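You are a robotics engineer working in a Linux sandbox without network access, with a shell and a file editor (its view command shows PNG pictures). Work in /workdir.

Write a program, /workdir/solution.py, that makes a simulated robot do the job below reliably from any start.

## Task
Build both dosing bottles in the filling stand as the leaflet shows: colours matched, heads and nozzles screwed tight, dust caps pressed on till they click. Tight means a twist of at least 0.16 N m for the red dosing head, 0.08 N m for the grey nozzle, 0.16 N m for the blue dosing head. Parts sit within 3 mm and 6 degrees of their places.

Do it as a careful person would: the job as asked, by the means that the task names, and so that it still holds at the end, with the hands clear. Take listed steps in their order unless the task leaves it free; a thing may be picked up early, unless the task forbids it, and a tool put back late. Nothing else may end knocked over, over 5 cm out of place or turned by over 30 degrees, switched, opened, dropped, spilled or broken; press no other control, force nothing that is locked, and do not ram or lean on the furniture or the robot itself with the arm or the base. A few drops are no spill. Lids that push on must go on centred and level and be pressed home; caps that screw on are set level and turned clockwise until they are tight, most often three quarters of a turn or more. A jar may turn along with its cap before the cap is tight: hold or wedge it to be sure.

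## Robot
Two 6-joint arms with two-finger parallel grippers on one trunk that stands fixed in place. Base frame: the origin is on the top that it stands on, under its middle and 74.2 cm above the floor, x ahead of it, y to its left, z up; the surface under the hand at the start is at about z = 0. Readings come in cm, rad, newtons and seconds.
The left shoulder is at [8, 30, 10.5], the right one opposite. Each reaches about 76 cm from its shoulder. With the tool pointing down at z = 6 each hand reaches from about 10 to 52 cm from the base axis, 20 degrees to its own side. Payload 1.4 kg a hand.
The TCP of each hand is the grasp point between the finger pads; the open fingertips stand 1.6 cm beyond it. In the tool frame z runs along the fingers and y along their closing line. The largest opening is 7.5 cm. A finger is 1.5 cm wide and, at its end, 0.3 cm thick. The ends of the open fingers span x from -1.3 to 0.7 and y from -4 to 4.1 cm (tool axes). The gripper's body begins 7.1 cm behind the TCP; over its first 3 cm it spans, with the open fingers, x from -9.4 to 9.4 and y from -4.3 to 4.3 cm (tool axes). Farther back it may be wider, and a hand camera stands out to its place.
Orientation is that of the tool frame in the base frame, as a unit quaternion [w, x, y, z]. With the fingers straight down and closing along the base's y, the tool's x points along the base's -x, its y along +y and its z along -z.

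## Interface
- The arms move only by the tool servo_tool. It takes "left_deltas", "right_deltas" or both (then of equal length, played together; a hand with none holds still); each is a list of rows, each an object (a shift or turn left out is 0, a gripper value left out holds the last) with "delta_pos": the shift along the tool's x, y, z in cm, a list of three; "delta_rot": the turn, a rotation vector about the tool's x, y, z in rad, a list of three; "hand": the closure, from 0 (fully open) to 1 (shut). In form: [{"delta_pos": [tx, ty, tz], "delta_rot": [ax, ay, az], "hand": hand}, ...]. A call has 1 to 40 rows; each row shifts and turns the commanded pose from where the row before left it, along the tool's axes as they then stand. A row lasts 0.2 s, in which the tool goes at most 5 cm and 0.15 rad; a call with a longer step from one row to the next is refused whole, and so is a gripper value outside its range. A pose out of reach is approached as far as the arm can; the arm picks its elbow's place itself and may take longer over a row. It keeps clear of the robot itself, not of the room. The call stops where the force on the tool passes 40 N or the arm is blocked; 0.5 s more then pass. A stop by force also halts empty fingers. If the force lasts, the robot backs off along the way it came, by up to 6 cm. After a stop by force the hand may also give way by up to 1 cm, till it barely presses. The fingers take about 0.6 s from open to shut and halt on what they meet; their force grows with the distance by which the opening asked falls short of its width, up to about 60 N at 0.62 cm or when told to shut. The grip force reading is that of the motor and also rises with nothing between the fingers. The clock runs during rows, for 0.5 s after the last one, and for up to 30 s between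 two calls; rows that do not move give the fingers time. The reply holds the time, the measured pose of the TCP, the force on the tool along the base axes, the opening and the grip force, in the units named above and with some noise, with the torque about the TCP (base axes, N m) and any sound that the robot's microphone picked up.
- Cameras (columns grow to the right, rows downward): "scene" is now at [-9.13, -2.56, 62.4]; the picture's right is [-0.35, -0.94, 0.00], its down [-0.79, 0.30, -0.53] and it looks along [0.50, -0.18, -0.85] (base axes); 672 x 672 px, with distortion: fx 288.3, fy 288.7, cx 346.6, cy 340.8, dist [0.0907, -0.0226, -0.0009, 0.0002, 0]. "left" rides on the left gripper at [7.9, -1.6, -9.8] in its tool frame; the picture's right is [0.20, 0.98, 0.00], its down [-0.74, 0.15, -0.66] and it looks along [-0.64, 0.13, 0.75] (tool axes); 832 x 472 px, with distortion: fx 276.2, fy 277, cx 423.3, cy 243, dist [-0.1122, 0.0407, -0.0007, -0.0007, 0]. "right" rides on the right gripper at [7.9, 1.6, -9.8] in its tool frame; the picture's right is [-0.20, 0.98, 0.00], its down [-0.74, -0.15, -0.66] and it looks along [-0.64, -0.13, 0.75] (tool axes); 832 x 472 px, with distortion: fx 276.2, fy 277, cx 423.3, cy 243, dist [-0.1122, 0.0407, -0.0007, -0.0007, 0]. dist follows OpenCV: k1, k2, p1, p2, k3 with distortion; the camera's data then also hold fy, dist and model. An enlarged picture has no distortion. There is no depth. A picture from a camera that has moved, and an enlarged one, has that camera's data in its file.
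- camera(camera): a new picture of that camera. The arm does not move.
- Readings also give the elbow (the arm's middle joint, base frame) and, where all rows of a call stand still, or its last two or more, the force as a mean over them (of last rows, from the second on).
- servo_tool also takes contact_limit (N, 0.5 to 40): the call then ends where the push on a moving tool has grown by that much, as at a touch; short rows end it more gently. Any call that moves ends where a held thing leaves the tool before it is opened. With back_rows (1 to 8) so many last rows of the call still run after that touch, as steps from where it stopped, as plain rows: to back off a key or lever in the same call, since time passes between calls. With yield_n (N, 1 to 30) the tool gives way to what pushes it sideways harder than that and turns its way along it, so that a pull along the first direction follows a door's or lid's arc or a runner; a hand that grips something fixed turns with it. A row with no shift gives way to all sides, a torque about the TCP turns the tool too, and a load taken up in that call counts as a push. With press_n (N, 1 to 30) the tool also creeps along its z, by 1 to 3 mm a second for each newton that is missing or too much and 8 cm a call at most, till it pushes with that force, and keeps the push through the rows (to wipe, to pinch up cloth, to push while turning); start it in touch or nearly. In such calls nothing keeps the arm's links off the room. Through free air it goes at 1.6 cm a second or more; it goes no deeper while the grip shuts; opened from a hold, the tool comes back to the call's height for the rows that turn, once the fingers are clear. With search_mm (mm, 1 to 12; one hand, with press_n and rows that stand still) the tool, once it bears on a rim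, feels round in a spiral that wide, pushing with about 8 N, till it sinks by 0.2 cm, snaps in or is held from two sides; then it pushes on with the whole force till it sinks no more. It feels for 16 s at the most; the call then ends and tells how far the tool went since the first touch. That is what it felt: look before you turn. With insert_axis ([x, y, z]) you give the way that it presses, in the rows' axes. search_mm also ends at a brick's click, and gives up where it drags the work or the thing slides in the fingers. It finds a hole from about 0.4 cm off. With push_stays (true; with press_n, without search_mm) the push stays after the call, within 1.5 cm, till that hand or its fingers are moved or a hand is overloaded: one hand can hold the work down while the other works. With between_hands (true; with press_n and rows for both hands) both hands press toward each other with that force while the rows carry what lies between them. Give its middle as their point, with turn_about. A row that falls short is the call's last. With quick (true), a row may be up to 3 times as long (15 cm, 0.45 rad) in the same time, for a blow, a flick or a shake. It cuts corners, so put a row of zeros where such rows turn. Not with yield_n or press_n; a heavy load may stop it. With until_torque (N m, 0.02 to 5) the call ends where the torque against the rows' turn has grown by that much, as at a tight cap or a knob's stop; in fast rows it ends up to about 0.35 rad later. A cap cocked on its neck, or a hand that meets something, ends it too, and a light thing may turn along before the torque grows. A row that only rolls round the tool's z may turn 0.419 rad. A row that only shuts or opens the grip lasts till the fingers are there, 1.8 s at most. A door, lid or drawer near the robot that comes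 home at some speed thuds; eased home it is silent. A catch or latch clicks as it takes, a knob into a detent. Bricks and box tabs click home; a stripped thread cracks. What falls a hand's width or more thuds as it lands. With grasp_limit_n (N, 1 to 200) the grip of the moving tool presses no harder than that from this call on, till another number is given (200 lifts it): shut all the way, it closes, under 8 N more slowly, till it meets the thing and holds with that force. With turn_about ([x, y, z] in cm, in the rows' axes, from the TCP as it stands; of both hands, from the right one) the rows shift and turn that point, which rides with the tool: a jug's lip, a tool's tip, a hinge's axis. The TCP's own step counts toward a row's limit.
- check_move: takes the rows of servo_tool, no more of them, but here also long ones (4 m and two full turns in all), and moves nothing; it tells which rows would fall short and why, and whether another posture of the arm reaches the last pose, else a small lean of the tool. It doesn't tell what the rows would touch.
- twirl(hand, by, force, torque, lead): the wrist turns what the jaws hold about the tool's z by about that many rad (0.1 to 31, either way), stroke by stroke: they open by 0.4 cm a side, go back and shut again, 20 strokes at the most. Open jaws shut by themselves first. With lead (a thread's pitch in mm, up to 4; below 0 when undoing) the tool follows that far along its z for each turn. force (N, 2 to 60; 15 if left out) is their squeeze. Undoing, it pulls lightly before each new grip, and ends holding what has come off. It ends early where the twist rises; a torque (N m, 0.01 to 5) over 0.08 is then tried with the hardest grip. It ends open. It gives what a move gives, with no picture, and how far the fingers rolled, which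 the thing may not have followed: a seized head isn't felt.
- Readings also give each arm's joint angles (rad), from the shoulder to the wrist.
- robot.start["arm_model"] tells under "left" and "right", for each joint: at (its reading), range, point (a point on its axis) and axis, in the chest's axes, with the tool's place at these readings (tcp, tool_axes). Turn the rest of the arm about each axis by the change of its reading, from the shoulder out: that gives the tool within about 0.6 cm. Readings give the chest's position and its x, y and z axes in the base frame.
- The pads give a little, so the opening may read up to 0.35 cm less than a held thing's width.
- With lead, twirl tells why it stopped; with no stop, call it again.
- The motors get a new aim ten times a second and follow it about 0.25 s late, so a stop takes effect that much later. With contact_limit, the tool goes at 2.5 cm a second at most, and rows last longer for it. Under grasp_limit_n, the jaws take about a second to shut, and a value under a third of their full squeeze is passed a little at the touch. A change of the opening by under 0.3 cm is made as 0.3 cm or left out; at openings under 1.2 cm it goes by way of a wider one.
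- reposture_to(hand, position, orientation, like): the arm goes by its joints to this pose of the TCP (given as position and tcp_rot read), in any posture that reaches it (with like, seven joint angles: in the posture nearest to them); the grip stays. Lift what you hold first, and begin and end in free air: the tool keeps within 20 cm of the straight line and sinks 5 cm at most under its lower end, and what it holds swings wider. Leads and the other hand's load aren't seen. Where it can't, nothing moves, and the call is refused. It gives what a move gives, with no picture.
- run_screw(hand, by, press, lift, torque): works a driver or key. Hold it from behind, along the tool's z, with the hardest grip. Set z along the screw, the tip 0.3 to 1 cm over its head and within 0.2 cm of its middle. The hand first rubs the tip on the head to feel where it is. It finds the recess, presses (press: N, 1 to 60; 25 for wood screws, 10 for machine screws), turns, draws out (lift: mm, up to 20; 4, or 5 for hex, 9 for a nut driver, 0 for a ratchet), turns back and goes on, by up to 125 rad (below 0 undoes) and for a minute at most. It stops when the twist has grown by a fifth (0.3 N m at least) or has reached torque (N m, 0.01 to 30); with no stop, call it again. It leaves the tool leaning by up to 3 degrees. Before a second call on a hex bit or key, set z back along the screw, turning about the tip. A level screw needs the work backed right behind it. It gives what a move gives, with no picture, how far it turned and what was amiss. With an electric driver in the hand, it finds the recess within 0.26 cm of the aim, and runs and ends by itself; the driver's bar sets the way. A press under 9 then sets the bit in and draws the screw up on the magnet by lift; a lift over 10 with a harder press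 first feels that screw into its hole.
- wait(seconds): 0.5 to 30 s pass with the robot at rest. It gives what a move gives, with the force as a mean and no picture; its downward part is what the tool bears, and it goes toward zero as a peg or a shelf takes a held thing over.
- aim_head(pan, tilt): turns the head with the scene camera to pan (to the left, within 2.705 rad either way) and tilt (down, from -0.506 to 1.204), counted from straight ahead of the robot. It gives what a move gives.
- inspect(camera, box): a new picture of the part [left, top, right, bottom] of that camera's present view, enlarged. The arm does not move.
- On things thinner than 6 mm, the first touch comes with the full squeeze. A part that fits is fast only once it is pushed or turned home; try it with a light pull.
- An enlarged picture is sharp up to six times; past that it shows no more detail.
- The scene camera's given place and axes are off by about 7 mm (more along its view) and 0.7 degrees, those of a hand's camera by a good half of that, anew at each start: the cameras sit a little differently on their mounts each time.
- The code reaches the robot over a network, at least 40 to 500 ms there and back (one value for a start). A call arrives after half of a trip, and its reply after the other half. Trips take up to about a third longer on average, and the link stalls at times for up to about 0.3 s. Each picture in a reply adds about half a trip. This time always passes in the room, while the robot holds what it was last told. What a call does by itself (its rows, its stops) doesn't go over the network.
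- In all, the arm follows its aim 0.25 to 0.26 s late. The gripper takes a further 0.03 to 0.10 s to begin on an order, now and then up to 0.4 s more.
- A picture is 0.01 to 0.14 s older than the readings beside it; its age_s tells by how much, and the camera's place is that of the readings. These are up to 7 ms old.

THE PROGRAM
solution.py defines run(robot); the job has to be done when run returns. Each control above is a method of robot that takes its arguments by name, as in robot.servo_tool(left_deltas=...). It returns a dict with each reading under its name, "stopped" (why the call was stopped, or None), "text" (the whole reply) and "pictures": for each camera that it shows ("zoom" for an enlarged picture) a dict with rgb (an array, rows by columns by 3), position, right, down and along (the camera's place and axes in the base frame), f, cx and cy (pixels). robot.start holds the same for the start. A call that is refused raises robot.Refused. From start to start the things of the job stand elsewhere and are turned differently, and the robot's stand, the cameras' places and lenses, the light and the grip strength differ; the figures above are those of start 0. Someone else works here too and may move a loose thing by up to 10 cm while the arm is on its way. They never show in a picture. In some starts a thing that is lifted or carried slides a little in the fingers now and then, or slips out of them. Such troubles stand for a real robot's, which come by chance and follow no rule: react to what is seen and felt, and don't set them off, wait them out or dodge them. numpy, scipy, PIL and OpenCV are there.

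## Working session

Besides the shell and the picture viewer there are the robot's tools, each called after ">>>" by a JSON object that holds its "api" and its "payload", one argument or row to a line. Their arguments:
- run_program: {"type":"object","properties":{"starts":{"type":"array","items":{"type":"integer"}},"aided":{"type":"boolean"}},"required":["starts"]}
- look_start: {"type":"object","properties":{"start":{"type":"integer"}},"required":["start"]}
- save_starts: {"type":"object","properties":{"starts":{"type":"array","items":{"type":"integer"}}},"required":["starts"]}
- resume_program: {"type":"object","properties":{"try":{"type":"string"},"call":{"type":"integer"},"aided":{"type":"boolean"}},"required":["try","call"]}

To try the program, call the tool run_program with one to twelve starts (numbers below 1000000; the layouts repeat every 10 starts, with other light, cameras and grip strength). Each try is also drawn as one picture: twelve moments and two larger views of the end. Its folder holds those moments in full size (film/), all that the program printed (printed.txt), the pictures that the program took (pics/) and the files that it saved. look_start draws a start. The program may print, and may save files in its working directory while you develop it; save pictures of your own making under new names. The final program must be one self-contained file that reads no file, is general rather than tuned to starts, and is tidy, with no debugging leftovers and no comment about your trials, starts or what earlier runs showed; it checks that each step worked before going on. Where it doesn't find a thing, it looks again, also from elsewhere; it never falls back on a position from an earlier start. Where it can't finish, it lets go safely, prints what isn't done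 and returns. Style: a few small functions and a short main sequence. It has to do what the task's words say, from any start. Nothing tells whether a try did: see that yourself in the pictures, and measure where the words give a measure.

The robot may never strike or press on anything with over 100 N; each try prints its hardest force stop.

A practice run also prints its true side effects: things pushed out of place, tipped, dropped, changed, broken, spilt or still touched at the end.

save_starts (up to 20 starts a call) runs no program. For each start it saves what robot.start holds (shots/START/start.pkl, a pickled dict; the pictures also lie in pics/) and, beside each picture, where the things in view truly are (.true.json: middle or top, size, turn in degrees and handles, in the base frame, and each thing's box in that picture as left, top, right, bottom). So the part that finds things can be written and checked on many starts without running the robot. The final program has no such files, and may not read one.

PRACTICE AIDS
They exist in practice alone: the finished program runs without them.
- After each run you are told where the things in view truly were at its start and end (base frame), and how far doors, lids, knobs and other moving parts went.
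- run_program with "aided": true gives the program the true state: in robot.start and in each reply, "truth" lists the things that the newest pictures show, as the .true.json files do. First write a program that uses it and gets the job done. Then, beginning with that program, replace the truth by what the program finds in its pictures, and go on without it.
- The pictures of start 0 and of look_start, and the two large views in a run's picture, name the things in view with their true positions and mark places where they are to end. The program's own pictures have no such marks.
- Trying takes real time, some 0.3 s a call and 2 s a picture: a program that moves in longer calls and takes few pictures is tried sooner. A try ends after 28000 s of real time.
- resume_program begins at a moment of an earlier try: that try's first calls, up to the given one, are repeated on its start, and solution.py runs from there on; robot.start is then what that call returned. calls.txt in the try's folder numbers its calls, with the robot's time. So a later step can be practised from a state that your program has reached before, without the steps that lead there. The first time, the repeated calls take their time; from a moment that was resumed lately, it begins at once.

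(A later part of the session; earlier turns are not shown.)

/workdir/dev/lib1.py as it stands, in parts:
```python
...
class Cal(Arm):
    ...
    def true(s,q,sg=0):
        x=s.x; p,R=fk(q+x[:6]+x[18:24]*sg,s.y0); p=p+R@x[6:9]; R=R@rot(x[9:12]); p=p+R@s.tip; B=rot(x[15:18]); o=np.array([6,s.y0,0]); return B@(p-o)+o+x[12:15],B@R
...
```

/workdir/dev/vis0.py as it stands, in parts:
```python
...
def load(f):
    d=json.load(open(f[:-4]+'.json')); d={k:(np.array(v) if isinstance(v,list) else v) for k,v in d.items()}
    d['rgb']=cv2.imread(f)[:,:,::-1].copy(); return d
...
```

```bash
cd /workdir && cat src/p4_arm.py
```

```text
# ---------------------------------------------------------------- the arms

# What makes an arm's true pose differ from its readings: joint offsets and play, the place of its foot,
# of its camera and of its fingers, and a small rest that changes from one standpoint to the next.
OFFSETS, PLAY, FOOT, MOUNT, FINGERS, REST = (slice(a, a + n) for a, n in
                                             ((0, 6), (6, 6), (12, 6), (18, 6), (24, 3), (27, 6)))
ERROR_SPREAD = np.repeat([0.035, 0.002, 2.0, 0.6, 0.012, 0.06, 0.35, 0.008, 0.15, 0.03, 0.0012],
                         [6, 6, 2, 1, 2, 1, 3, 3, 3, 3, 3])
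STIFFNESS = np.array([80, 80, 80, 10, 10, 10])  # N m per rad
FRICTION = np.array([0.0075, -0.0025, 0.0145, 0.0135, 0.0133, 0.015])  # how far a joint trails its command
SAG = np.array([0, 0, -0.0035, 0.0025, 0, 0])  # how far its command lies off when it is at ease
SHOULDER_ONLY = np.eye(6)[1]
OPEN = 7.5
PAD = np.array([-0.05, 0, 1.2])  # the point between the fingertips with which they grip
FINGER_POINTS = np.array([(0.5, 0.3, 1.6), (-0.6, 0, 1.6), (-1.9, 0, 0.1), (-2.9, 0, -1.5), (-4.5, 0, -3.4),
                          (-6, 0, -5.3), (0.5, 0.8, -1.2), (0.5, 1.6, -3.3), (0.5, 2.4, -5.3)])
BODY_POINTS = np.array(list(product(np.linspace(-9.4, 10.6, 11), np.linspace(-4.3, 4.3, 5), [-7.1])))


def pointing(lean):
    """The hand pointing down, leaning forward about its closing line."""
    return turn((np.pi - lean) * Y)


class Arm:
    """One arm with its camera. Its poses are true ones, as far as the calibration has got."""

    def __init__(self, robot, side):
        self.robot, self.side = robot, side
        self.foot = shift(np.multiply(robot.start["arm_model"][side]["point"][0], [1, 1, 0]))
        self.error, self.doubt = np.zeros(len(ERROR_SPREAD)), np.diag(ERROR_SPREAD ** 2)
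        self.sag, self.slack = SAG, np.zeros(6)
        self.q, self.heard, self.in_step = None, "", False
        self.held = self.taken_from = None
        self.read(robot.start)
        self.command = self.q
        view = robot.start["pictures"][side]
        camera = shift(view["position"])
        camera[:3, :3] = Rotation.from_matrix(np.c_[view["right"], view["down"], view["along"]]).as_matrix()
        self.mount = inv(self.foot @ forward(self.q)) @ camera

    def read(self, reply):
        position, quaternion, self.force, self.moment, self.opening = (
            reply[f"{self.side}_{name}"] for name in ("position", "tcp_rot", "force", "moment", "opening"))
        pose = shift(position)
        pose[:3, :3] = Rotation.from_quat(np.roll(quaternion, -1)).as_matrix()
        q = inverse(inv(self.foot) @ pose)
        if self.q is not None:
            self.slack = np.clip(self.slack - (q - self.q) / 0.003, -1, 1)
        self.q = q
        self.heard += str(reply.get("heard", ""))

    # --- true poses

    def flange(self, error, q):
        q = q + error[OFFSETS] + error[PLAY] * self.slack
        return self.foot @ twist(error[FOOT]) @ forward(q) @ twist(error[REST])

    def camera(self, error=None, q=None):
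        error = self.error if error is None else error
        return self.flange(error, self.q if q is None else q) @ self.mount @ twist(error[MOUNT])

    def hand(self, q=None):
        return self.flange(self.error, self.q if q is None else q) @ shift(self.error[FINGERS])

    @property
    def base(self):
        return self.foot @ twist(self.error[FOOT])

    def polar(self, point):
        x, y, _ = point - self.base[:3, 3]
        return np.hypot(x, y), np.arctan2(y, x)

    def facing(self, point, roll=0):
        """An upright frame at a point, with x away from the arm's foot but for the roll."""
        return shift(point) @ turn((self.polar(point)[1] + roll) * Z)

    def roll(self):
        """The hand's present roll, in the sense of `facing`."""
        closing = (inv(self.facing(self.hand()[:3, 3])) @ self.hand())[:2, 1]
        return np.arctan2(-closing[0], closing[1])

    def solve(self, pose):
        """Joint angles for a hand's pose, and how far the hand has to tip outward to get there."""
        pivot = (pose @ self.held.pose if self.held else pose)[:3, 3]
        frame, tail = self.facing(pivot), inv(twist(self.error[REST]) @ shift(self.error[FINGERS]))
        for tip in np.arange(0, 1, 0.015):
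            q = inverse(inv(self.base) @ frame @ turn(-tip * Y) @ inv(frame) @ pose @ tail) - self.error[OFFSETS]
            if q[3] < HIGH[3] - 0.035 and q[2] > 0.5:
                if np.all((q > LOW) & (q < HIGH)):
                    return q, tip
                break
        raise Trouble(f"the {self.side} arm does not reach {pose[:3, 3].round()}")

    def tips(self, pose):
        """How far the hand has to tip outward for a pose; infinite if that does not help."""
        try:
            return self.solve(pose)[1]
        except Trouble:
            return np.inf

    # --- motion

    def rows(self, commands, longest=4.5, widest=0.14):
        """The tool's rows that lead through these joint commands."""
        rows, last = [], self.command
        for command in commands:
            step = untwist(inv(forward(last)) @ forward(command))
            count = int(max(norm(step[:3]) / longest, norm(step[3:]) / widest)) + 1
            poses = [forward(q) for q in np.linspace(last, command, count + 1)]
            steps = [untwist(inv(a) @ b).tolist() for a, b in zip(poses, poses[1:])]
            rows += [{"delta_pos": step[:3], "delta_rot": step[3:]} for step in steps]
            last = command
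        return rows

    def send(self, commands, opening=None, **limits):
        commands = np.clip(commands, LOW + 0.002, HIGH - 0.002)
        rows = self.rows(commands)
        if opening is not None:
            rows = [dict(row, hand=1 - min(opening / OPEN, 1)) for row in rows]
        self.command = commands[-1]
        for first in range(0, len(rows), 40):
            reply = self.robot.servo_tool(**{f"{self.side}_deltas": rows[first:first + 40]}, **limits)
            self.read(reply)
            if reply["stopped"] or any("out of reach" in key for key in reply):
                self.command, self.in_step = self.q, False
                raise Trouble(f"the {self.side} arm stopped short ({reply['stopped'] or 'out of reach'})")

    def get_in_step(self, anyway=False):
        """Gives the arm an absolute aim: a stop leaves its commanded pose unknown, and relative rows drift."""
        if anyway or not self.in_step:
            command = np.clip(self.lead(self.q), LOW + 0.002, HIGH - 0.002)
            pose = self.foot @ forward(command)
            quaternion = np.roll(Rotation.from_matrix(pose[:3, :3]).as_quat(), 1)
            with suppress(self.robot.Refused):
                self.read(self.robot.reposture_to(hand=self.side, position=pose[:3, 3].tolist(),
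                                                  orientation=quaternion.tolist()))
                self.command, self.in_step = command, True

    def allows(self, poses, margin=0.5):
        """Whether the arm gets through these poses, and a little beyond the last, without meeting the robot."""
        inward = self.facing(poses[-1][:3, 3])[:3, :3] @ [-0.7, 0, -0.6]
        poses = [*poses, shift(margin * inward) @ poses[-1]]
        if max(map(self.tips, poses)) == np.inf:
            return False
        self.get_in_step()
        rows = self.rows([self.solve(pose)[0] for pose in poses], 30, 1)
        return not any("fall short" in key for key in self.robot.check_move(**{f"{self.side}_deltas": rows}))

    def pressing(self, q, force):
        """The change of command with which the soft joints push straight down."""
        return -force * jacobian(forward, q)[2] / 100 / STIFFNESS

    def lead(self, q, way=0):
        """The command that brings the joints to q when they come this way; the shoulder's lag grows with its load."""
        load = norm((forward(q) @ shift(-TCP - WRIST * Z))[:2, 3]) - SHOULDER[0]
        return q + self.sag + FRICTION * way + load * SHOULDER_ONLY * (0.00068 * way - 0.00018)

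    def glide(self, poses, opening=None, press=0, learn=False):
        """Follows poses, leading each joint by its friction; in free air it can learn the joints' sag."""
        self.get_in_step()
        commands, start, last, way = [], self.q, self.q, np.zeros(6)
        for q in [self.solve(pose)[0] for pose in poses]:
            moves = abs(q - last) > 0.003
            way, last = np.where(moves, np.sign(q - last), way), np.where(moves, q, last)
            commands.append(self.lead(q, way) + self.error[PLAY] * way + self.pressing(q, press))
        self.send(commands + commands[-1:] * 2, opening)
        if learn and abs(self.force[2]) < 3:
            miss = np.clip(self.command - self.lead(self.q, way), -0.01, 0.01)
            self.sag = self.sag + 0.12 * miss * ((self.q - start) * way > 0.02)

    def move(self, goal, step=1.0, **options):
        self.glide(line(self.hand(), goal, step), **options)

    def relax(self, opening=None, rows=1, **limits):
        """Sets each command amid its joint's friction, so that the hand pushes on nothing."""
        self.get_in_step()
        self.send([self.lead(self.q)] * rows, opening, **limits)

    def grip(self, force):
        self.relax(0, 7, grasp_limit_n=force)

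    def settle(self, goal, point=PAD, within=0.04, height=0.12):
        """Inches a point of the hand to a goal, with the two wrist joints and for the height the shoulder."""
        extra = np.zeros((3, 6))
        for attempt in range(20):
            miss, start = goal - apply(self.hand(), point), self.q
            leeway = max(1, attempt / 8)
            joints = [3, 4] if abs(miss[2]) < height * leeway else [3, 4, 1]
            if norm(miss[:2]) < within * leeway and len(joints) == 2 or norm(self.force) > 12:
                break
            slopes = jacobian(lambda q: self.hand(q) @ shift(point), start)[:len(joints), joints]
            step = np.zeros(6)
            step[joints] = np.linalg.solve(slopes, miss[:len(joints)])
            step[joints] *= abs(step[joints]) * norm(slopes, axis=0) > 0.6 * within
            way = np.sign(step).astype(int)
            self.send([self.lead(start + step, way) + way * extra[way, range(6)]] * 2)
            short = (start + step - self.q) * way
            extra[way, range(6)] += 0.5 * np.clip(short, -0.008, 0.008) + 0.001 * (abs(self.q - start) < 0.0015)
        self.relax()

    def dip_way(self, point):
        """Where a point of the hand goes for each cm that the shoulder alone lowers it, and the shoulder's turn."""
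        slope = jacobian(lambda q: self.hand(q) @ shift(point), self.q)[:3, 1]
        return slope / -slope[2], 1 / -slope[2]

    def dip(self, point, depth):
        """Lowers a point of the hand with the shoulder alone, so that no other joint's friction sets it off."""
        turns = np.linspace(0, depth * self.dip_way(point)[1], 4)[1:]
        self.send([self.lead(self.q + angle * SHOULDER_ONLY, SHOULDER_ONLY) for angle in turns])

    # --- ways through the room; an obstacle is an upright cylinder: place, radius and top

    def lack(self, pose, obstacles, margin, openings=(1, 4, OPEN)):
        """How much higher the hand, with what it holds, must be to clear the obstacles."""
        points = [BODY_POINTS]
        if self.held:
            points.append(girth(self.held.pose, self.held.shape.radius, 0))
            openings = [self.opening]
        points += [(FINGER_POINTS + opening / 2 * Y) * [1, side, 1] for opening in openings for side in (1, -1)]
        points = apply(pose, np.vstack(points))
        return max([top + margin - points[norm((points - place)[:, :2], axis=1) < radius + margin, 2].min(initial=99)
                    for place, radius, top in obstacles], default=-99)

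    def route(self, goal, obstacles):
        """Poses from here to a goal: up, out from the shoulder, round over all obstacles, in and down."""
        ends = self.hand(), goal
        raised = [shift(max(11 - end[2, 3], 0) * Z) @ end for end in ends]
        outer = [shift(max(16 - self.polar(end[:3, 3])[0], 0) * self.facing(end[:3, 3])[:3, 0]) @ end
                 for end in raised]
        first, last = (self.solve(end)[0] for end in outer)
        count = int(max(abs(last - first) * [14, 14, 10, 8, 8, 8])) + 2
        poses = raised[:1] + line(raised[0], outer[0], 2) + [self.hand(q) for q in np.linspace(first, last, count)]
        poses += line(outer[1], raised[1], 2)
        places = np.array([pose[:3, 3] for pose in poses])
        heights = places[:, 2] + [max(self.lack(pose, obstacles, 1.3), 0) for pose in poses]
        apart = norm(places[:, None, :2] - places[:, :2], axis=2)
        heights = (heights - np.maximum(apart - 2, 0)).max(axis=1)
        poses = [shift((height - pose[2, 3]) * Z) @ pose for pose, height in zip(poses, heights)]
        return line(ends[0], poses[0], 1.5) + poses + line(poses[-1], goal, 1.0)

    def travel(self, goal, obstacles, opening=None):
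        self.get_in_step(anyway=True)
        self.glide(self.route(goal, obstacles), opening)

    def over(self, pose, obstacles, margin=1.3):
        """The pose, raised as far as it takes to clear the obstacles."""
        return shift(max(self.lack(pose, obstacles, margin), 0) * Z) @ pose

    # --- camera

    def picture(self):
        return Picture(self.robot.camera(camera=self.side)["pictures"][self.side])

    def zoom(self, wide, points):
        """An enlarged picture of the region round these points."""
        pixels = wide.project(apply(inv(self.camera()), points))
        half = np.maximum(np.ptp(pixels, axis=0) / 2 + 14, wide.size / 9)
        half = np.minimum((half / wide.size).max(), 0.35) * wide.size
        middle = np.clip((pixels.min(0) + pixels.max(0)) / 2, half, wide.size - half)
        box = np.r_[middle - half, middle + half].astype(int).tolist()
        return Picture(self.robot.inspect(camera=self.side, box=box)["pictures"]["zoom"])

    def fit(self, things, *pictures):
        """Fits things, and the fingers beside them, to pictures from the present standpoint."""
        self.doubt[REST], self.doubt[:, REST], self.error[REST] = 0, 0, 0
        self.doubt[REST, REST] = np.diag(ERROR_SPREAD[REST] ** 2)
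        return Fit(self, things + [Thing(Fingers(self.opening), np.eye(4), held=True)], *pictures)

    def look_at(self, things, *pictures):
        """Fits things and, if the first of them matches the pictures, takes the result over."""
        fit = self.fit(things, *pictures)
        if fit.matches[0] > 0.35:
            fit.accept()
        return fit.matches[0] > 0.35
```

```bash
cd /workdir && cat src/p5_bench.py
```

```text
# ---------------------------------------------------------------- finding things

# The parts in the leaflet's order. Heights in the stand at which a part's foot enters, comes to rest and
# is home; the height over its foot at which it is gripped, the squeeze, and the opening that results.
Part = namedtuple("Part", "enters rests home grip squeeze width")
PARTS = {
    "bottle": Part(2.8, 0.8, 0.8, 3.4, 55, 3.87),
    "guide": Part(10.0, 9.0, 9.0, 1.95, 30, 1.27),
    "pin": Part(11.2, 8.6, 8.6, 3.3, 25, 1.07),
    "head": Part(10.3, 9.4, 8.8, 1.0, 45, 3.47),
    "collar": Part(12.7, 10.85, 10.85, 0.65, 25, 3.82),
    "nozzle": Part(14.2, 13.5, 13.0, 0.7, 40, 2.14),
    "cap": Part(12.7, 11.8, 11.7, 1.4, 40, 3.1),
}
TRAY = 0.4
UNSURVEYED = [(np.zeros(3), np.inf, 9.8)]


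class Bench:
    """What is known of the stand, the loose parts and the two stacks in the stand's pockets."""

    def __init__(self, stand):
        self.stand = Thing(Stand(), stand)
        self.loose, self.trays = {}, {}
        self.built = {colour: [] for colour in Stand.POCKETS}

    def pocket(self, colour):
        return self.stand.pose @ shift(Stand.POCKETS[colour] * X)

    def stack(self, colour):
        shape = lathe(colour, *[(kind, PARTS[kind].home) for kind in self.built[colour]] or [("nothing", 0)])
        return Thing(shape, self.pocket(colour), (0.07, 0.07, 0.02, 0.008, 0.008, 0))

    def around(self, colour):
        return [self.stand] + [self.stack(other) for other in self.built if other != colour]

    def obstacles(self, but=(), stray=0):
        """All but the given things, with the loose ones widened by how far they may have been moved."""
        found = [(apply(self.stand.pose, x * X), 5, Stand.TOP) for x in (-6.5, 0, 6.5)]
        for colour in self.built:
            if colour not in but:
                found.append((self.stack(colour).place, 2, self.stack(colour).shape.height))
        return found + [(thing.place, thing.shape.radius + stray, thing.place[2] + thing.shape.height)
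                        for key, thing in self.loose.items() if key not in but]


def outward(arm, radius, angle, height, lean):
    """A pose over the table, in polar coordinates round the arm's foot."""
    return arm.base @ turn(angle * Z) @ shift([radius, 0, height]) @ pointing(lean)


def park(arm, obstacles):
    arm.travel(outward(arm, 20, 1.3 * np.sign(arm.foot[1, 3]), 18, 0.2), obstacles)


def view(arm, point, distance, lean, roll, obstacles):
    """A picture taken with the fingers aimed at a point; None if the arm cannot get there."""
    goal = arm.over(arm.facing(point, roll) @ pointing(lean) @ shift(-distance * Z), obstacles)
    if not arm.allows([shift(1.5 * Z) @ goal, goal]):
        return None
    arm.travel(shift(1.5 * Z) @ goal, obstacles, OPEN)
    arm.move(goal, learn=True)
    return arm.picture()


def sweep(arm):
    """Pictures of all the table before an arm, each with the joint angles at which it was taken."""
    views = []
    for angle in np.linspace(1.3, -1.3, 7) * np.sign(arm.foot[1, 3]):
        arm.travel(outward(arm, 15, angle, 17, 0.12), UNSURVEYED, OPEN)
        views.append((arm.picture(), arm.q))
    return views


def find_stand(arm, views):
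    """The stand's pose as the arm's readings have it, seen first in a sweep and then from right above."""
    def candidates(picture, camera, centre, reach):
        return search(picture, camera, Stand(), centre * [1, 1, 0], reach, ANY_YAW, 0.45)

    found = [hit for picture, q in views for hit in candidates(picture, arm.camera(q=q), arm.hand(q)[:3, 3], 32)]
    for _, pose in sorted(found, key=lambda hit: -hit[0])[:3]:
        for roll in (0, 0.9, -0.9):
            picture = view(arm, pose[:3, 3], 16, 0.1, roll, UNSURVEYED)
            for score, closer in candidates(picture, arm.camera(), pose[:3, 3], 6) if picture else ():
                if score > 0.35:
                    return closer
    return None


def calibrate(bench, arm, seen):
    """Learns an arm's errors from many views of the stand, which it has just seen at this pose."""
    arm.error[FOOT] = untwist(inv(arm.foot) @ bench.stand.pose @ inv(seen) @ arm.foot)
    arm.look_at([bench.stand], arm.picture())
    good = 0
    for aside, distance, lean, roll in ((0, 15, 0.15, 0), (-5, 13, 0, 0.9), (0, 13, 0, 1.6), (0, 15, 0.3, 1.2),
                                        (0, 19, 0.45, 0), (0, 15, 0.3, -1.2), (0, 13, 0, -1.6), (5, 13, 0, -0.9),
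                                        (13, 17, 0.1, 0), (-13, 17, 0.1, 0), (0, 13, -0.15, 0)):
        point = apply(arm.facing(bench.stand.place, roll), aside * Y)
        picture = view(arm, point, distance, lean, roll, UNSURVEYED)
        good += bool(picture and arm.look_at([bench.stand], picture))
    if good < 5:
        raise Trouble(f"the {arm.side} arm could not be calibrated")


def loose_shape(colour, kind):
    return lathe(colour, ("holder", 0), ("pin", 0)) if kind == "pin" else lathe(colour, (kind, 0))


def likeliest(shape, views, centre, reach, taken):
    """The place near a centre, off the places taken, at which the views agree best on a shape; or None."""
    found = [(score, pose[:3, 3]) for picture, camera in views
             for score, pose in search(picture, camera, shape, centre * [1, 1, 0] + TRAY * Z, reach)
             if all(norm((pose[:3, 3] - place)[:2]) > radius + 0.5 for place, radius, _ in taken)]
    if not found:
        return None
    scores, places = map(np.array, zip(*found))
    support = (norm(places[:, None] - places, axis=2) < 1.2) * scores ** 2
    best = support[support.sum(1).argmax()]
    return best @ places / best.sum() if best.sum() > 0.07 else None


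def survey(bench, arm, colour, centre):
    """Looks round a place, from several sides, for all loose parts of one colour's kit."""
    kinds = [kind for kind in ("bottle", "head", "cap", "guide", "collar", "nozzle", "pin")
             if kind not in bench.built[colour]]
    obstacles = bench.obstacles(stray=10) + ([] if bench.built[colour] else UNSURVEYED)
    views = []
    for out, aside, roll in ((0, 0, 0), (0, 0, 1.2), (0, 0, -1.2), (0, 0, 0), (-6, 7, 0), (-6, -7, 0),
                             (5, -9, 0.6), (5, 9, -0.6)):
        picture = view(arm, apply(arm.facing(centre), np.array([out, aside, 0])), 13, 0.1, roll, obstacles)
        if not picture:
            continue
        views.append((picture, arm.camera()))
        for kind in kinds:
            bench.loose.pop((colour, kind), None)
        for kind in kinds:
            shape = loose_shape(colour, kind)
            place = likeliest(shape, views, centre, 15 + 2 * len(views), bench.obstacles())
            if place is not None:
                bench.loose[colour, kind] = Thing(shape, shift(place))
        places = [bench.loose[colour, kind].place for kind in kinds if (colour, kind) in bench.loose]
        if not bench.built[colour]:
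            centre = bench.trays[colour] = np.mean(places or [centre], axis=0)
        if len(views) >= 3 and len(places) == len(kinds):
            return


def set_up(robot):
    """Finds the stand, calibrates the arm nearest to each pocket, and finds the parts."""
    arms, views, bench = [Arm(robot, side) for side in ("right", "left")], {}, None
    for arm in arms:
        arm.move(shift(2 * Z) @ arm.hand())
        park(arm, UNSURVEYED)
    workers = {}
    for arm in arms:
        if bench and arm not in workers.values():
            continue
        views = sweep(arm)
        seen = find_stand(arm, views)
        if seen is not None and not bench:
            bench = Bench(seen)
            workers = {colour: min(arms, key=lambda a: a.polar(bench.pocket(colour)[:3, 3])[0])
                       for colour in bench.built}
        if seen is not None and arm in workers.values():
            calibrate(bench, arm, seen)
            views = [(picture, arm.camera(q=q)) for picture, q in views]
            for colour in [colour for colour in workers if workers[colour] is arm]:
                places = [likeliest(lathe(colour, (kind, 0)), views, bench.stand.place, 45, bench.obstacles())
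                          for kind in ("head", "cap")]
                places = [place for place in places if place is not None]
                if places:
                    survey(bench, arm, colour, places[0])
        park(arm, UNSURVEYED)
    if not bench or len(bench.trays) < 2:
        raise Trouble("the stand or the parts were not found")
    return bench, workers
```

```bash
cd /workdir && cat src/p6_job.py; cat src/debug.py
```

```text
# ---------------------------------------------------------------- handling the parts

ROLLS = np.arange(-1.5, 1.6, 0.25)
MARGINS = 1.0, 0.4, 0.1
FIRM, SLIPPED = (0.06, 0.02, 0.08, 0.005, 0.009, 0), (0.3, 0.03, 0.5, 0.01, 0.15, 0)
NUDGES = [(0, 0), (0, 0), (0.12, 0), (-0.12, 0), (0, 0.1), (0, -0.1), (0.24, 0), (-0.24, 0)]
TORQUES = {"head": 0.16, "nozzle": 0.08}


def clearance(kind):
    """The opening with which the fingers pass a part."""
    return min(PARTS[kind].width + 2.4, OPEN)


def holds(arm, kind):
    return abs(arm.opening - PARTS[kind].width) < 0.3


def gripping(arm, point, lean, roll):
    """The hand's pose with its pads at a point."""
    return arm.facing(point, roll) @ pointing(lean) @ shift(-PAD)


def choose_grip(bench, arm, colour, kind, rolls):
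    """The lean and roll with which the hand gets at a loose part."""
    point = bench.loose[colour, kind].place + PARTS[kind].grip * Z
    others = bench.obstacles(but=[(colour, kind)])
    for margin, lean, roll in product(MARGINS, (0.18, 0, 0.32, 0.45), rolls):
        grasp = gripping(arm, point, lean, roll)
        if arm.tips(grasp) == 0 and arm.lack(grasp, others, margin, [clearance(kind)]) <= 0:
            if arm.allows([shift(8 * Z) @ grasp, grasp], margin):
                return lean, roll
    raise Trouble(f"the hand cannot get at the {kind}")


def sight(bench, arm, colour, kind, reach):
    """Measures where a loose part is; it has to be within reach of where it was last seen."""
    thing, wide = bench.loose[colour, kind], arm.picture()
    for score, pose in search(wide, arm.camera(), thing.shape, thing.place, reach, step=0.1)[:1]:
        seen = Thing(thing.shape, shift(pose[:3, 3]), (0.2, 0.2, 0.02, 0.005, 0.005, 0))
        zoom = arm.zoom(wide, girth(seen.pose, seen.shape.radius, 0, seen.shape.height))
        if score > 0.15 and arm.look_at([seen], wide, zoom):
            bench.loose[colour, kind] = seen
            return
    raise Trouble(f"the {kind} has been moved")


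def pick(bench, arm, colour, kind, rolls):
    """Takes a loose part, looking at it from above and once more between the fingers."""
    if (colour, kind) not in bench.loose:
        raise Trouble(f"the {kind} was not found")
    part = PARTS[kind]
    lean, roll = choose_grip(bench, arm, colour, kind, rolls)

    def grasp(above=0):
        return gripping(arm, bench.loose[colour, kind].place + (part.grip + above) * Z, lean, roll)

    arm.travel(arm.over(grasp(), bench.obstacles(stray=3), 1.7), bench.obstacles(stray=10), clearance(kind))
    sight(bench, arm, colour, kind, 1.5)
    arm.move(grasp(max(arm.hand()[2, 3] - grasp()[2, 3] - 1, 2)), 0.6)
    arm.move(grasp(0.5), 0.6, learn=True)
    sight(bench, arm, colour, kind, 1.0)
    arm.move(grasp(), 0.25)
    if arm.hand()[2, 3] > grasp(0.5)[2, 3]:
        raise Trouble(f"the fingers do not get down beside the {kind}")
    arm.settle(apply(grasp(), PAD), within=0.07)
    arm.grip(part.squeeze)
    if not holds(arm, kind):
        raise Trouble(f"the {kind} was missed")
    arm.taken_from = arm.facing(bench.loose.pop((colour, kind)).place, roll)
    if kind == "pin":
        bench.loose[colour, "holder"] = Thing(lathe(colour, ("holder", 0)), arm.taken_from)
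    pose = inv(arm.hand()) @ arm.taken_from
    pose[1, 3] = 0
    arm.held = Thing(lathe(colour, (kind, 0)), pose, held=True, pivot=part.grip)
    arm.move(shift(2.5 * Z) @ arm.hand(), 0.5)


def look_at_stack(bench, arm, colour, kind):
    """Measures how the part lies in the hand and where the stack is; gives the stack's pose."""
    if not holds(arm, kind):
        raise Trouble(f"the {kind} has slipped out")
    stack, wide, held = bench.stack(colour), arm.picture(), arm.held
    region = girth(arm.hand() @ held.pose, held.shape.radius, 0, held.shape.height)
    zoom = arm.zoom(wide, np.vstack([region, girth(stack.pose, 2, PARTS[kind].enters - 1.5)]))
    fits = []
    for held.spread in (FIRM, SLIPPED):
        fits.append(arm.fit([held, stack, *bench.around(colour)], wide, zoom))
    fit = fits[bool(fits[1].matches[0] > fits[0].matches[0] + 0.06)]
    if fit.matches[0] < 0.3 or fit.matches[1 if bench.built[colour] else 2] < 0.3:
        raise Trouble(f"the {kind} or its place cannot be made out")
    fit.accept()
    return stack.pose


def insert(bench, arm, colour, kind, rolls):
    """Carries the held part over its stack and lowers it till it rests; where it catches, tries beside."""
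    part, axis = PARTS[kind], bench.pocket(colour)

    def holding(height, roll):
        return arm.facing(apply(axis, height * Z), roll) @ inv(arm.held.pose)

    top = max(bench.stack(colour).shape.height, Stand.TOP) + 1.3
    for margin, roll in product(MARGINS, sorted(rolls, key=lambda roll: arm.tips(holding(part.enters, roll)))):
        if (arm.lack(holding(part.rests, roll), bench.obstacles(but=[colour])[3:], margin) <= 0
                and arm.allows([holding(top, roll), holding(part.rests, roll)], margin)):
            break
    else:
        raise Trouble(f"the hand cannot bring the {kind} to its place")
    arm.travel(holding(top, roll), bench.obstacles(stray=10))
    for out, aside in NUDGES:
        arm.get_in_step(anyway=True)
        axis = look_at_stack(bench, arm, colour, kind)
        arm.glide(line(arm.hand(), holding(top - 0.7, roll), 0.4)
                  + line(holding(top - 0.7, roll), holding(part.enters + 0.4, roll), 0.4), learn=True)
        axis = look_at_stack(bench, arm, colour, kind)
        axis = shift(arm.facing(axis[:3, 3], roll)[:3, :2] @ [out, aside]) @ axis
        foot = arm.held.place
        arm.settle(apply(axis, part.enters * Z) - 0.33 * arm.dip_way(foot)[0], foot, height=0.15)
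        arm.dip(foot, apply(arm.hand(), foot)[2] - part.enters + 0.55)
        if apply(arm.hand(), foot)[2] < part.enters - 0.25:
            arm.move(holding(part.rests - 0.25, roll), 0.3)
            if apply(arm.hand(), foot)[2] < part.rests + 0.3:
                return
        arm.move(holding(top, roll), 0.5)
    raise Trouble(f"the {kind} does not go into its place")


def let_go(arm, kind):
    arm.relax(rows=2)
    arm.relax(clearance(kind), 3)
    arm.held = None


def screw(bench, arm, colour, kind):
    """Turns a part clockwise, stroke by stroke, till the twist is well over the torque asked for.

    The bottle turns along in its pocket unless it is pressed down, so the press grows with the twist.
    """
    part, axis = PARTS[kind], bench.stack(colour).pose
    height, idle, press, tight = part.rests + part.grip, [], 9, 0

    def turning(height, rolls):
        return [gripping(arm, apply(axis, height * Z), lean, roll) for roll in rolls]

    for span, lean in product((1.5, 1.0, 0.6), (0, 0.1, 0.2)):
        poses = turning(height + 0.3, np.linspace(span, -span, 5))
        if max(map(arm.tips, poses)) == 0 and arm.allows(poses):
            break
    for _ in range(int(15 / span)):
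        arm.get_in_step(anyway=True)
        arm.glide(turning(height, [*np.arange(arm.roll(), span, 0.125), span]))
        arm.settle(apply(axis, height * Z), within=0.07, height=0.15)
        arm.grip(part.squeeze)
        if not holds(arm, kind):
            raise Trouble(f"the {kind} is not where it was put")
        for rolls in np.array_split(np.arange(span, -span, -0.1) - 0.1, round(span * 2.5)):
            arm.glide(turning(apply(arm.hand(), PAD)[2], rolls), press=press)
            twist_gain = arm.moment[2] - np.median(idle) if len(idle) > 2 else 0
            if twist_gain < 0.07:
                idle.append(arm.moment[2])
            elif twist_gain < TORQUES[kind] + 0.07:
                press = min(press + 4, 21)
            else:
                tight += 1
            if tight == 2:
                return let_go(arm, kind)
        let_go(arm, kind)
        height = max(height - 0.15 * span * (part.rests - part.home), part.home + part.grip)
    raise Trouble(f"the {kind} does not get tight")


def press_on(arm):
    """Presses the held cap down till it clicks."""
    arm.heard = ""
    for force in range(8, 27, 3):
        arm.glide([arm.hand()] * 2, press=force)
        if arm.heard:
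            return
    raise Trouble("the cap does not click")


def is_seated(bench, arm, colour, kind):
    """Raises the hand and checks in a picture that a part sits where it belongs."""
    stack, shape = bench.stack(colour), lathe(colour, (kind, 0))
    seat = stack.pose @ shift(PARTS[kind].home * Z)
    arm.move(arm.over(arm.hand(), [(stack.place, 2, max(seat[2, 3] + shape.height, stack.shape.height))], 0.6), 0.6)
    wide = arm.picture()
    zoom = arm.zoom(wide, girth(seat, 2, -1, shape.height))
    fit = arm.fit([Thing(shape, seat, (0.08, 0.08, 0.3, 0.03, 0.03, 0)), stack, *bench.around(colour)], wide, zoom)
    change = fit.change(0)
    return fit.matches[0] > 0.3 and norm(change[:3]) < 0.3 and norm(change[3:]) < 0.1


def mount(bench, arm, colour, kind, rolls):
    """One step of the leaflet for one bottle."""
    pick(bench, arm, colour, kind, rolls)
    insert(bench, arm, colour, kind, rolls)
    if kind == "cap":
        press_on(arm)
    let_go(arm, kind)
    if kind in TORQUES:
        screw(bench, arm, colour, kind)
    if not is_seated(bench, arm, colour, kind):
        say('NOT SEATED')
    bench.built[colour].append(kind)


def free_hand(bench, arm, kind):
    """Puts a part that is still held back where it came from, and raises the open hand."""
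    if arm.held and holds(arm, kind):
        back = arm.taken_from @ inv(arm.held.pose)
        arm.travel(shift(Z) @ back, bench.obstacles())
        arm.move(back, 0.3)
    let_go(arm, kind)
    arm.move(arm.over(arm.hand(), bench.obstacles(stray=10)), 0.6)


def mount_with_retries(bench, arm, colour, kind):
    for liking in (0, 0, 0.8, -0.8, 1.5):
        try:
            return mount(bench, arm, colour, kind, sorted(ROLLS, key=lambda roll: abs(roll - liking)))
        except Trouble:
            free_hand(bench, arm, kind)
            if liking == 1.5:
                raise
            survey(bench, arm, colour, bench.trays[colour])


def run(robot):
    bench, workers = set_up(robot)
    for kind, colour in product(PARTS, workers):
        mount_with_retries(bench, workers[colour], colour, kind)
        if len(set(workers.values())) > 1:
            park(workers[colour], bench.obstacles(stray=10))
    park(workers[colour], bench.obstacles(stray=10))


# ================= development only =================
import pickle, time, os
np.set_printoptions(precision=3, suppress=True, linewidth=220)
LOG = []; TXT = open('log.txt', 'w', buffering=1)
class Spy:
    def __init__(s, robot): s.r = robot; s.n = 0; s.start = robot.start; s.Refused = robot.Refused; s.truth = {}; s.t = 0; s.last = None; s.note(robot.start)
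    def note(s, r):
        s.t = r.get('t', s.t)
        if 'truth' in r: s.last = r['truth']
        for k in r:
            if not (k.startswith(('left_', 'right_', 'chest', 'head', 'truth', 'pictures', 'arm_model')) or k in ('t', 'text', 'stopped', 'taken', 'every row is in reach') or 'of its own' in k or 'allow a turn' in k or 'fall short' in k): print('   !! call', s.n, k, str(r[k])[:200], file=TXT)
        if r.get('stopped'): print('   !! call', s.n, 'stopped', r['stopped'], file=TXT)
    def __getattr__(s, name):
        f = getattr(s.r, name)
        def call(**kw):
            s.n += 1; r = f(**kw); s.note(r)
            for c, p in r.get('pictures', {}).items(): p['file'] = '%03d_%s' % (s.n, c)
            return r
        return call
def say(*a): print('%4d %6.1f' % (SPY.n, SPY.t), *a, file=TXT)
_pinit = Picture.__init__
def pinit(s, data): _pinit(s, data); s.data = data
Picture.__init__ = pinit
def describe(sh): return ('stand',) if isinstance(sh, Stand) else ('fingers', sh.half * 2) if isinstance(sh, Fingers) else ('lathe', sh.colour, sh.pieces)
def short(sh): d = describe(sh); return d[0] if d[0] != 'lathe' else d[2][-1][0] + ('*' if len(d[2]) > 1 else '')
def armstate(a): return {k: (v.copy() if hasattr(v, 'copy') else v) for k, v in vars(a).items() if k not in ('robot', 'held')}
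_finit = Fit.__init__
def finit(s, arm, things, *pics):
    rec = dict(n=SPY.n, arm=armstate(arm), things=[(describe(t.shape), t.pose.copy(), t.spread, t.held, t.pivot) for t in things], pics=[p.data['file'] for p in pics], truth=SPY.last)
    _finit(s, arm, things, *pics); rec.update(state=s.state, matches=s.matches, accepted=False); s.rec = rec; LOG.append(rec)
    d = s.state[len(arm.error):].reshape(-1, 6)
    say('fit', ' | '.join('%s %.2f' % (short(t.shape), m) + (' %s %s' % (x[:3].round(2), np.degrees(x[3:5]).round(1)) if np.any(t.spread) else '') for t, m, x in zip(things, s.matches, d)), 'cam', untwist(inv(arm.camera()) @ arm.camera(s.state)).round(3))
Fit.__init__ = finit
_accept = Fit.accept
def accept(s): s.rec['accepted'] = True; _accept(s)
Fit.accept = accept
_picture = Arm.picture
def picture(s): p = _picture(s); LOG.append(dict(n=SPY.n, arm=armstate(s), pics=[p.data['file']], truth=SPY.last)); return p
Arm.picture = picture
def truth_near(point, within, frame=None):
    if not SPY.last or frame is None: return ''
    st = [t for t in SPY.last if t['name'] == 'filling stand']
    if st: SPY.stand = shift([*st[0]['centre'][:2], 0]) @ turn(np.radians(st[0]['yaw']) * Z)
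    if not hasattr(SPY, 'stand'): return ''
    to = frame @ inv(SPY.stand); out = []
    for t in SPY.last:
        c = apply(to, np.array(t['centre'], float))
        if norm((c - point)[:2]) < within and 'stand' not in t['name']: out.append('%s d%s z%s t%s y%s' % (t['name'].split()[-1], (c - point)[:2].round(2), t['foot_top_z'][0], t['tilt'], t['yaw']))
    return '; '.join(out)
def traced(owner, name, after=None):
    f = owner[name] if isinstance(owner, dict) else getattr(owner, name)
    def g(*a, **k):
        words = [x for x in a if isinstance(x, str)]
        if not after: say('>>', name, *words)
        try: r = f(*a, **k)
        except Trouble as e: say('!! TROUBLE in', name, e); raise
        if after: say('  ', name, after(r, *a, **k))
        return r
    if isinstance(owner, dict): owner[name] = g
    else: setattr(owner, name, g)
def state(a): return 'tcp %s F %s Mz %.2f open %.2f' % (a.hand()[:3, 3].round(2), np.array(a.force), a.moment[2], a.opening)
G = globals(); BENCH = []
if 'Bench' in G:
    _binit = Bench.__init__
    def binit(s, st): _binit(s, st); BENCH.append(s)
    Bench.__init__ = binit
    def near(p, within=2): return truth_near(p, within, BENCH[0].stand.pose) if BENCH else ''
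    for n in ('sweep', 'calibrate', 'pick', 'insert', 'screw', 'press_on', 'mount', 'free_hand'): traced(G, n)
    traced(G, 'find_stand', lambda r, *a: None if r is None else untwist(r))
    traced(G, 'survey', lambda r, b, a, c, *x: ' '.join('%s %s' % (k[1], t.place[:2].round(1)) for k, t in b.loose.items() if k[0] == c))
    traced(G, 'choose_grip', lambda r, *a: np.array(r))
    traced(G, 'sight', lambda r, b, a, c, k, *x: '%s %s %s | %s' % (r, b.loose[c, k].place.round(2), state(a), near(b.loose[c, k].place)))
    traced(G, 'look_at_stack', lambda r, b, a, c, k: 'held %s foot-axis %s | %s' % (untwist(a.held.pose @ DOWN).round(3), (apply(a.hand(), a.held.place) - r[:3, 3]).round(2), near(r[:3, 3], 2.5)))
    traced(G, 'is_seated', lambda r, b, a, c, k: '%s | %s' % (r, near(b.pocket(c)[:3, 3], 2.5)))
    traced(Arm, 'settle', lambda r, a, goal, point=PAD, **k: 'miss %s' % (apply(a.hand(), point) - goal).round(2))
    traced(Arm, 'dip', lambda r, a, point, d: 'foot %s %s' % (apply(a.hand(), point).round(2), state(a)))
    traced(Arm, 'grip', lambda r, a, f: state(a))
    traced(Arm, 'glide', lambda r, a, poses, *x, **k: '%s miss %s %s%s' % (k.get('press', ''), (a.hand() - poses[-1])[:3, 3].round(2), state(a), ' foot %.2f' % apply(a.hand(), a.held.place)[2] if a.held else ''))
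PHOTO = True
if 'Bench' in G and PHOTO:
    _insert = insert
    def insert(bench, arm, colour, kind, *a):
        _insert(bench, arm, colour, kind, *a)
        stack, wide, held = bench.stack(colour), arm.picture(), arm.held
        zoom = arm.zoom(wide, np.vstack([girth(arm.hand() @ held.pose, held.shape.radius, 0, held.shape.height), girth(stack.pose, 2, PARTS[kind].enters - 1.5)]))
        held.spread = FIRM; fit = arm.fit([held, stack, *bench.around(colour)], wide, zoom); fit.rec['resting'] = PARTS[kind].rests
        foot = (inv(fit.in_camera(1, fit.state)) @ fit.in_camera(0, fit.state))[:3, 3] - PARTS[kind].rests * Z
        say('RESTING', kind, 'out/side/up', (inv(arm.facing(stack.place, arm.roll()))[:3, :3] @ stack.pose[:3, :3] @ foot).round(2), 'Fz', arm.force[2], near(stack.place, 2.5).split(';')[-1])
    _mount = mount
    def mount(bench, arm, colour, kind, *a):
        _mount(bench, arm, colour, kind, *a); say('>> photos')
        stack = bench.stack(colour); top = stack.shape.height
        for dist, lean, roll in ():
            try: wide = view(arm, stack.place + (top - 1) * Z, dist, lean, roll, bench.obstacles(stray=3))
            except Trouble: wide = None
            if wide:
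                stack = bench.stack(colour); zoom = arm.zoom(wide, girth(stack.pose, 2, max(top - 7, 2), top))
                arm.fit([stack, *bench.around(colour)], wide, zoom)
_run = run
def run(robot):
    global SPY
    SPY = Spy(robot); t0 = time.process_time()
    try: _run(SPY)
    except Trouble as e: say('!! GAVE UP', e); print('gave up', e)
    finally: pickle.dump(LOG, open('log.pkl', 'wb')); say('cpu %.0f' % (time.process_time() - t0))
```

```bash
cd /workdir && ls; ls tmp; ls runs | tail -20; python3 - <<'E'
import pickle,json,glob
for s in range(10):
    d=pickle.load(open(f'shots/{s}/start.pkl','rb'))
    print(s,d['left_position'],d['right_position'],d['head pan, tilt'] if 'head pan, tilt' in d else '')
    seen={}
    for f in glob.glob(f'shots/{s}/pics/*.true.json'):
        t=json.load(open(f))
        if isinstance(t,dict): t=t.get('things',t.get('truth',t))
        for x in t:
            seen[x['name']]=x
    print('   ',[(k,[round(v) for v in x['centre'][:2]]) for k,x in seen.items() if 'tray' in k or 'stand' in k or not any(w in k for w in ('bottle','guide','pin','head','collar','nozzle','cap'))])
E
```

```text
__pycache__
dev
pics
runs
shots
solution.py
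src
start0
tmp
a.png
b.png
ba.py
ba1.pkl
ba1.py
ba2.py
ba3.pkl
ba3.py
ba4.pkl
ba4.py
cal029.pkl
det029.pkl
em.py
em2.py
ev.py
fb.py
fing.py
gba.pkl
gba.py
kin.py
lag.py
m.png
m1.png
mont.py
o0.png
o1.png
o2.png
o3.png
o4.png
o5.png
rest.py
sh.py
show.sh
stats.py
t.py
v1.py
v2.py
v3.py
v4.py
v5.py
v6.py
v7.py
036_start102
036_start103
036_start104
036_start105
036_start106
036_start107
036_start108
036_start109
037_start110
037_start111
037_start112
037_start113
037_start114
037_start115
037_start116
037_start117
037_start118
037_start119
037_start120
037_start122
0 [39.86, 29.35, 11.63] [8.38, -63.94, 12.35] [-0.356, 1.012]
    [('filling stand', [23, -18]), ('towel', [32, 38])]
1 [30.52, 29.36, 13.32] [39.9, -29.39, 12.17] [0.037, 1.059]
    [('filling stand', [17, 2]), ('grey head tray', [21, 29]), ('beige head tray', [19, -25])]
2 [39.73, 29.31, 11.55] [30.68, -29.45, 12.4] [-0.792, 1.082]
    [('filling stand', [24, -40]), ('towel', [32, 18])]
3 [39.71, 29.31, 11.6] [30.6, -29.37, 12.4] [-0.602, 0.93]
    [('filling stand', [22, -38])]
4 [39.84, 29.31, 11.42] [30.62, -29.44, 12.52] [-0.702, 1.018]
    [('filling stand', [20, -36]), ('towel', [32, 18])]
5 [39.8, 29.48, 11.26] [6.77, -57.19, 11.6] [-0.534, 1.019]
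    [('filling stand', [24, -30]), ('towel', [32, 28])]
6 [39.71, 29.36, 11.58] [6.82, -57.16, 11.73] [-0.597, 1.007]
    [('filling stand', [23, -29]), ('towel', [32, 28])]
7 [39.74, 29.35, 11.67] [38.78, -21.95, 12.55] [-0.688, 0.949]
    [('filling stand', [22, -39])]
8 [39.85, 29.3, 11.53] [30.59, -29.42, 12.41] [-0.717, 1.147]
    [('filling stand', [20, -38])]
9 [39.84, 29.25, 11.52] [30.6, -29.37, 12.42] [-0.67, 1.073]
    [('filling stand', [24, -36])]
```

```bash
cd /workdir && tail -30 runs/037_start120/log.txt | cut -c1-260; cat tmp/stats.py; cat tmp/rest.py
```

```text
 908 1272.8    grip tcp [ 24.13 -21.38  14.81] F [ 0.5  0.5 -0.7] Mz 0.00 open 2.18
 909 1275.4    glide 9 miss [ 0.04  0.05 -0.08] tcp [ 24.19 -21.39  14.73] F [-0.6 -0.7  7.4] Mz 0.00 open 2.18
 910 1278.0    glide 9 miss [ 0.02 -0.01 -0.02] tcp [ 24.15 -21.42  14.71] F [-1.5  0.5  8.1] Mz 0.06 open 2.18
 911 1280.4    glide 9 miss [-0.03 -0.11  0.04] tcp [ 24.1  -21.49  14.75] F [2.  0.5 9.8] Mz 0.06 open 2.18
 912 1282.8    glide 9 miss [-0.11 -0.07 -0.04] tcp [ 24.05 -21.43  14.71] F [ 1.5 -0.2 10.9] Mz 0.05 open 2.18
 916 1292.0    glide  miss [-0.05 -0.01 -0.02] tcp [ 24.15 -21.45  14.88] F [ 0.4  0.7 -0.3] Mz -0.01 open 4.58
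 917 1292.8    settle miss [-0.02 -0.02 -0.03]
 918 1294.8    grip tcp [ 24.17 -21.49  14.87] F [-0.3 -0.4  0.5] Mz -0.03 open 2.18
 919 1297.3    glide 9 miss [-0.06 -0.01 -0.08] tcp [ 24.09 -21.45  14.79] F [-0.7 -0.8  6.6] Mz 0.11 open 2.18
 920 1299.9    glide 9 miss [ 0.03 -0.02 -0.01] tcp [ 24.16 -21.43  14.78] F [-1.7  1.   6.6] Mz 0.18 open 2.18
 921 1302.3    glide 13 miss [-0.08 -0.08 -0.01] tcp [ 24.05 -21.45  14.77] F [ 2.7  0.3 14.2] Mz 0.22 open 2.18
 922 1304.7    glide 13 miss [-0.16 -0.11 -0.07] tcp [ 24.   -21.46  14.7 ] F [ 1.9 -0.4 12.8] Mz 0.26 open 2.14
 925 1308.8    glide  miss [-0.21 -0.04 -0.04] tcp [ 23.88 -21.46  17.72] F [ 0.   0.9 -0.4] Mz -0.06 open 4.56
 927 1308.8 fit nozzle 0.81 [0.1  0.07 0.16] [ 0.1 -0.6] | collar* 0.67 [ 0.02 -0.01  0.01] [-0.4  0.6] | stand 0.76 | nozzle* 0.00 [0. 0. 0.] [0. 0.] | fingers 0.70 cam [ 0.007  0.034 -0.064  0.    -0.     0.002]
 927 1308.8    is_seated True | bottle d[-0.05 -0.09] z0.8 t0 y147.0; guide d[ 0.05 -0.1 ] z9.0 t0 y155.0; pin d[ 0.05 -0.1 ] z8.6 t0 y136.0; collar d[-0.05 -0.09] z10.8 t0 y-108.0; head d[-0.05 -0.09] z8.8 t0 y-52.0; nozzle d[-0.05 -0.09] z13.0 t0 y73.0
 927 1308.8 >> photos
 927 1308.8 >> mount red cap
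 927 1308.8 >> pick red cap
 928 1308.8    choose_grip [0.18 0.  ]
   !! call 930 right hand out of reach, approached as far as the arm can row 25 (row 25: the arm would meet the other arm; short by 0.4 cm and 0.017 rad)
 930 1315.8 !! TROUBLE in glide the right arm stopped short (out of reach)
 930 1315.8 !! TROUBLE in pick the right arm stopped short (out of reach)
 930 1315.8 !! TROUBLE in mount the right arm stopped short (out of reach)
 930 1315.8 >> free_hand cap
 934 1319.9    glide  miss [ 0. -0.  0.] tcp [11.63 12.74 11.22] F [0.  2.4 0.3] Mz -0.01 open 5.54
   !! call 937 right hand out of reach, approached as far as the arm can row 2 (row 2: the arm would meet the other arm; short by 0.8 cm and 0.0 rad)
 937 1321.7 !! TROUBLE in glide the right arm stopped short (out of reach)
 937 1321.7 !! TROUBLE in survey the right arm stopped short (out of reach)
 937 1321.7 !! GAVE UP the right arm stopped short (out of reach)
 937 1321.7 cpu 64
import sys,re,numpy as np,collections
np.set_printoptions(precision=2,suppress=True,linewidth=200)
R=collections.defaultdict(list); A=collections.defaultdict(list); S=collections.defaultdict(list); T=collections.defaultdict(list); M=collections.defaultdict(list)
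nums=lambda s:[float(x) for x in re.findall(r'-?\d+\.?\d*',s)]
for run in sys.argv[1:]:
    kind=None; prev=''; dips=0; t0=0
    for l in open(run+'/log.txt'):
        if '>> mount' in l: kind=l.split()[-1]; dips=0; t0=float(l.split()[1])
        if ' dip foot' in l: dips+=1
        if 'RESTING' in l: R[kind].append(nums(l.split('up')[1].split(']')[0])+[dips]); 
        if 'RESTING' in l and dips>1: print(run,l.split()[0],kind,'dips',dips)
        if 'is_seated' in l and 'fit' in prev: S[kind].append(nums(prev.split(kind,1)[1].split('|')[0])); T[kind].append(float(l.split()[1])-t0)
        if 'look_at_stack' in l and ' fit ' in prev: M[kind].append([nums(x)[0] if i else nums(x.split(kind,1)[1])[0] for i,x in enumerate(pprev.split('|')[:3])]+nums(pprev.split(kind,1)[1])[1:6])
        pprev=prev; prev=l
for k in R:
    r=np.array(R[k]); s=np.array(S[k]); m=np.array(M[k])
    print(k,len(r),'resting',r.mean(0),'sd',r.std(0)[:3],'time %.0f'%np.mean(T[k])); print('   seated match min %.2f'%s[:,0].min(),'mean',s.mean(0)[1:],'absmax',abs(s).max(0)[1:]); print('   look match min',m.min(0)[:3],'held change absmax',abs(m).max(0)[3:])
exec(open('src/off.py').read())
# model bias: refit resting records with free depth
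for run in sys.argv[1:]:
    for r in log(run):
        if 'resting' not in r: continue
        a=load_arm(r); th=load_things(r); pics=[load_pic(run,n) for n in r['pics']]; out=[]
        for it in range(4):
            th[0].spread=(.15,.02,.15,.005,.009,0); f=Fit(a,th,*pics); th[0].pose=f.pose(0,f.state)
        foot=(inv(f.in_camera(1,f.state))@f.in_camera(0,f.state))[:3,3]-r['resting']*Z
        print(r['n'],r['things'][0][0][2][0][0],(inv(a.facing(th[1].place,a.roll()))[:3,:3]@th[1].pose[:3,:3]@foot).round(2),f.matches.round(2))
```

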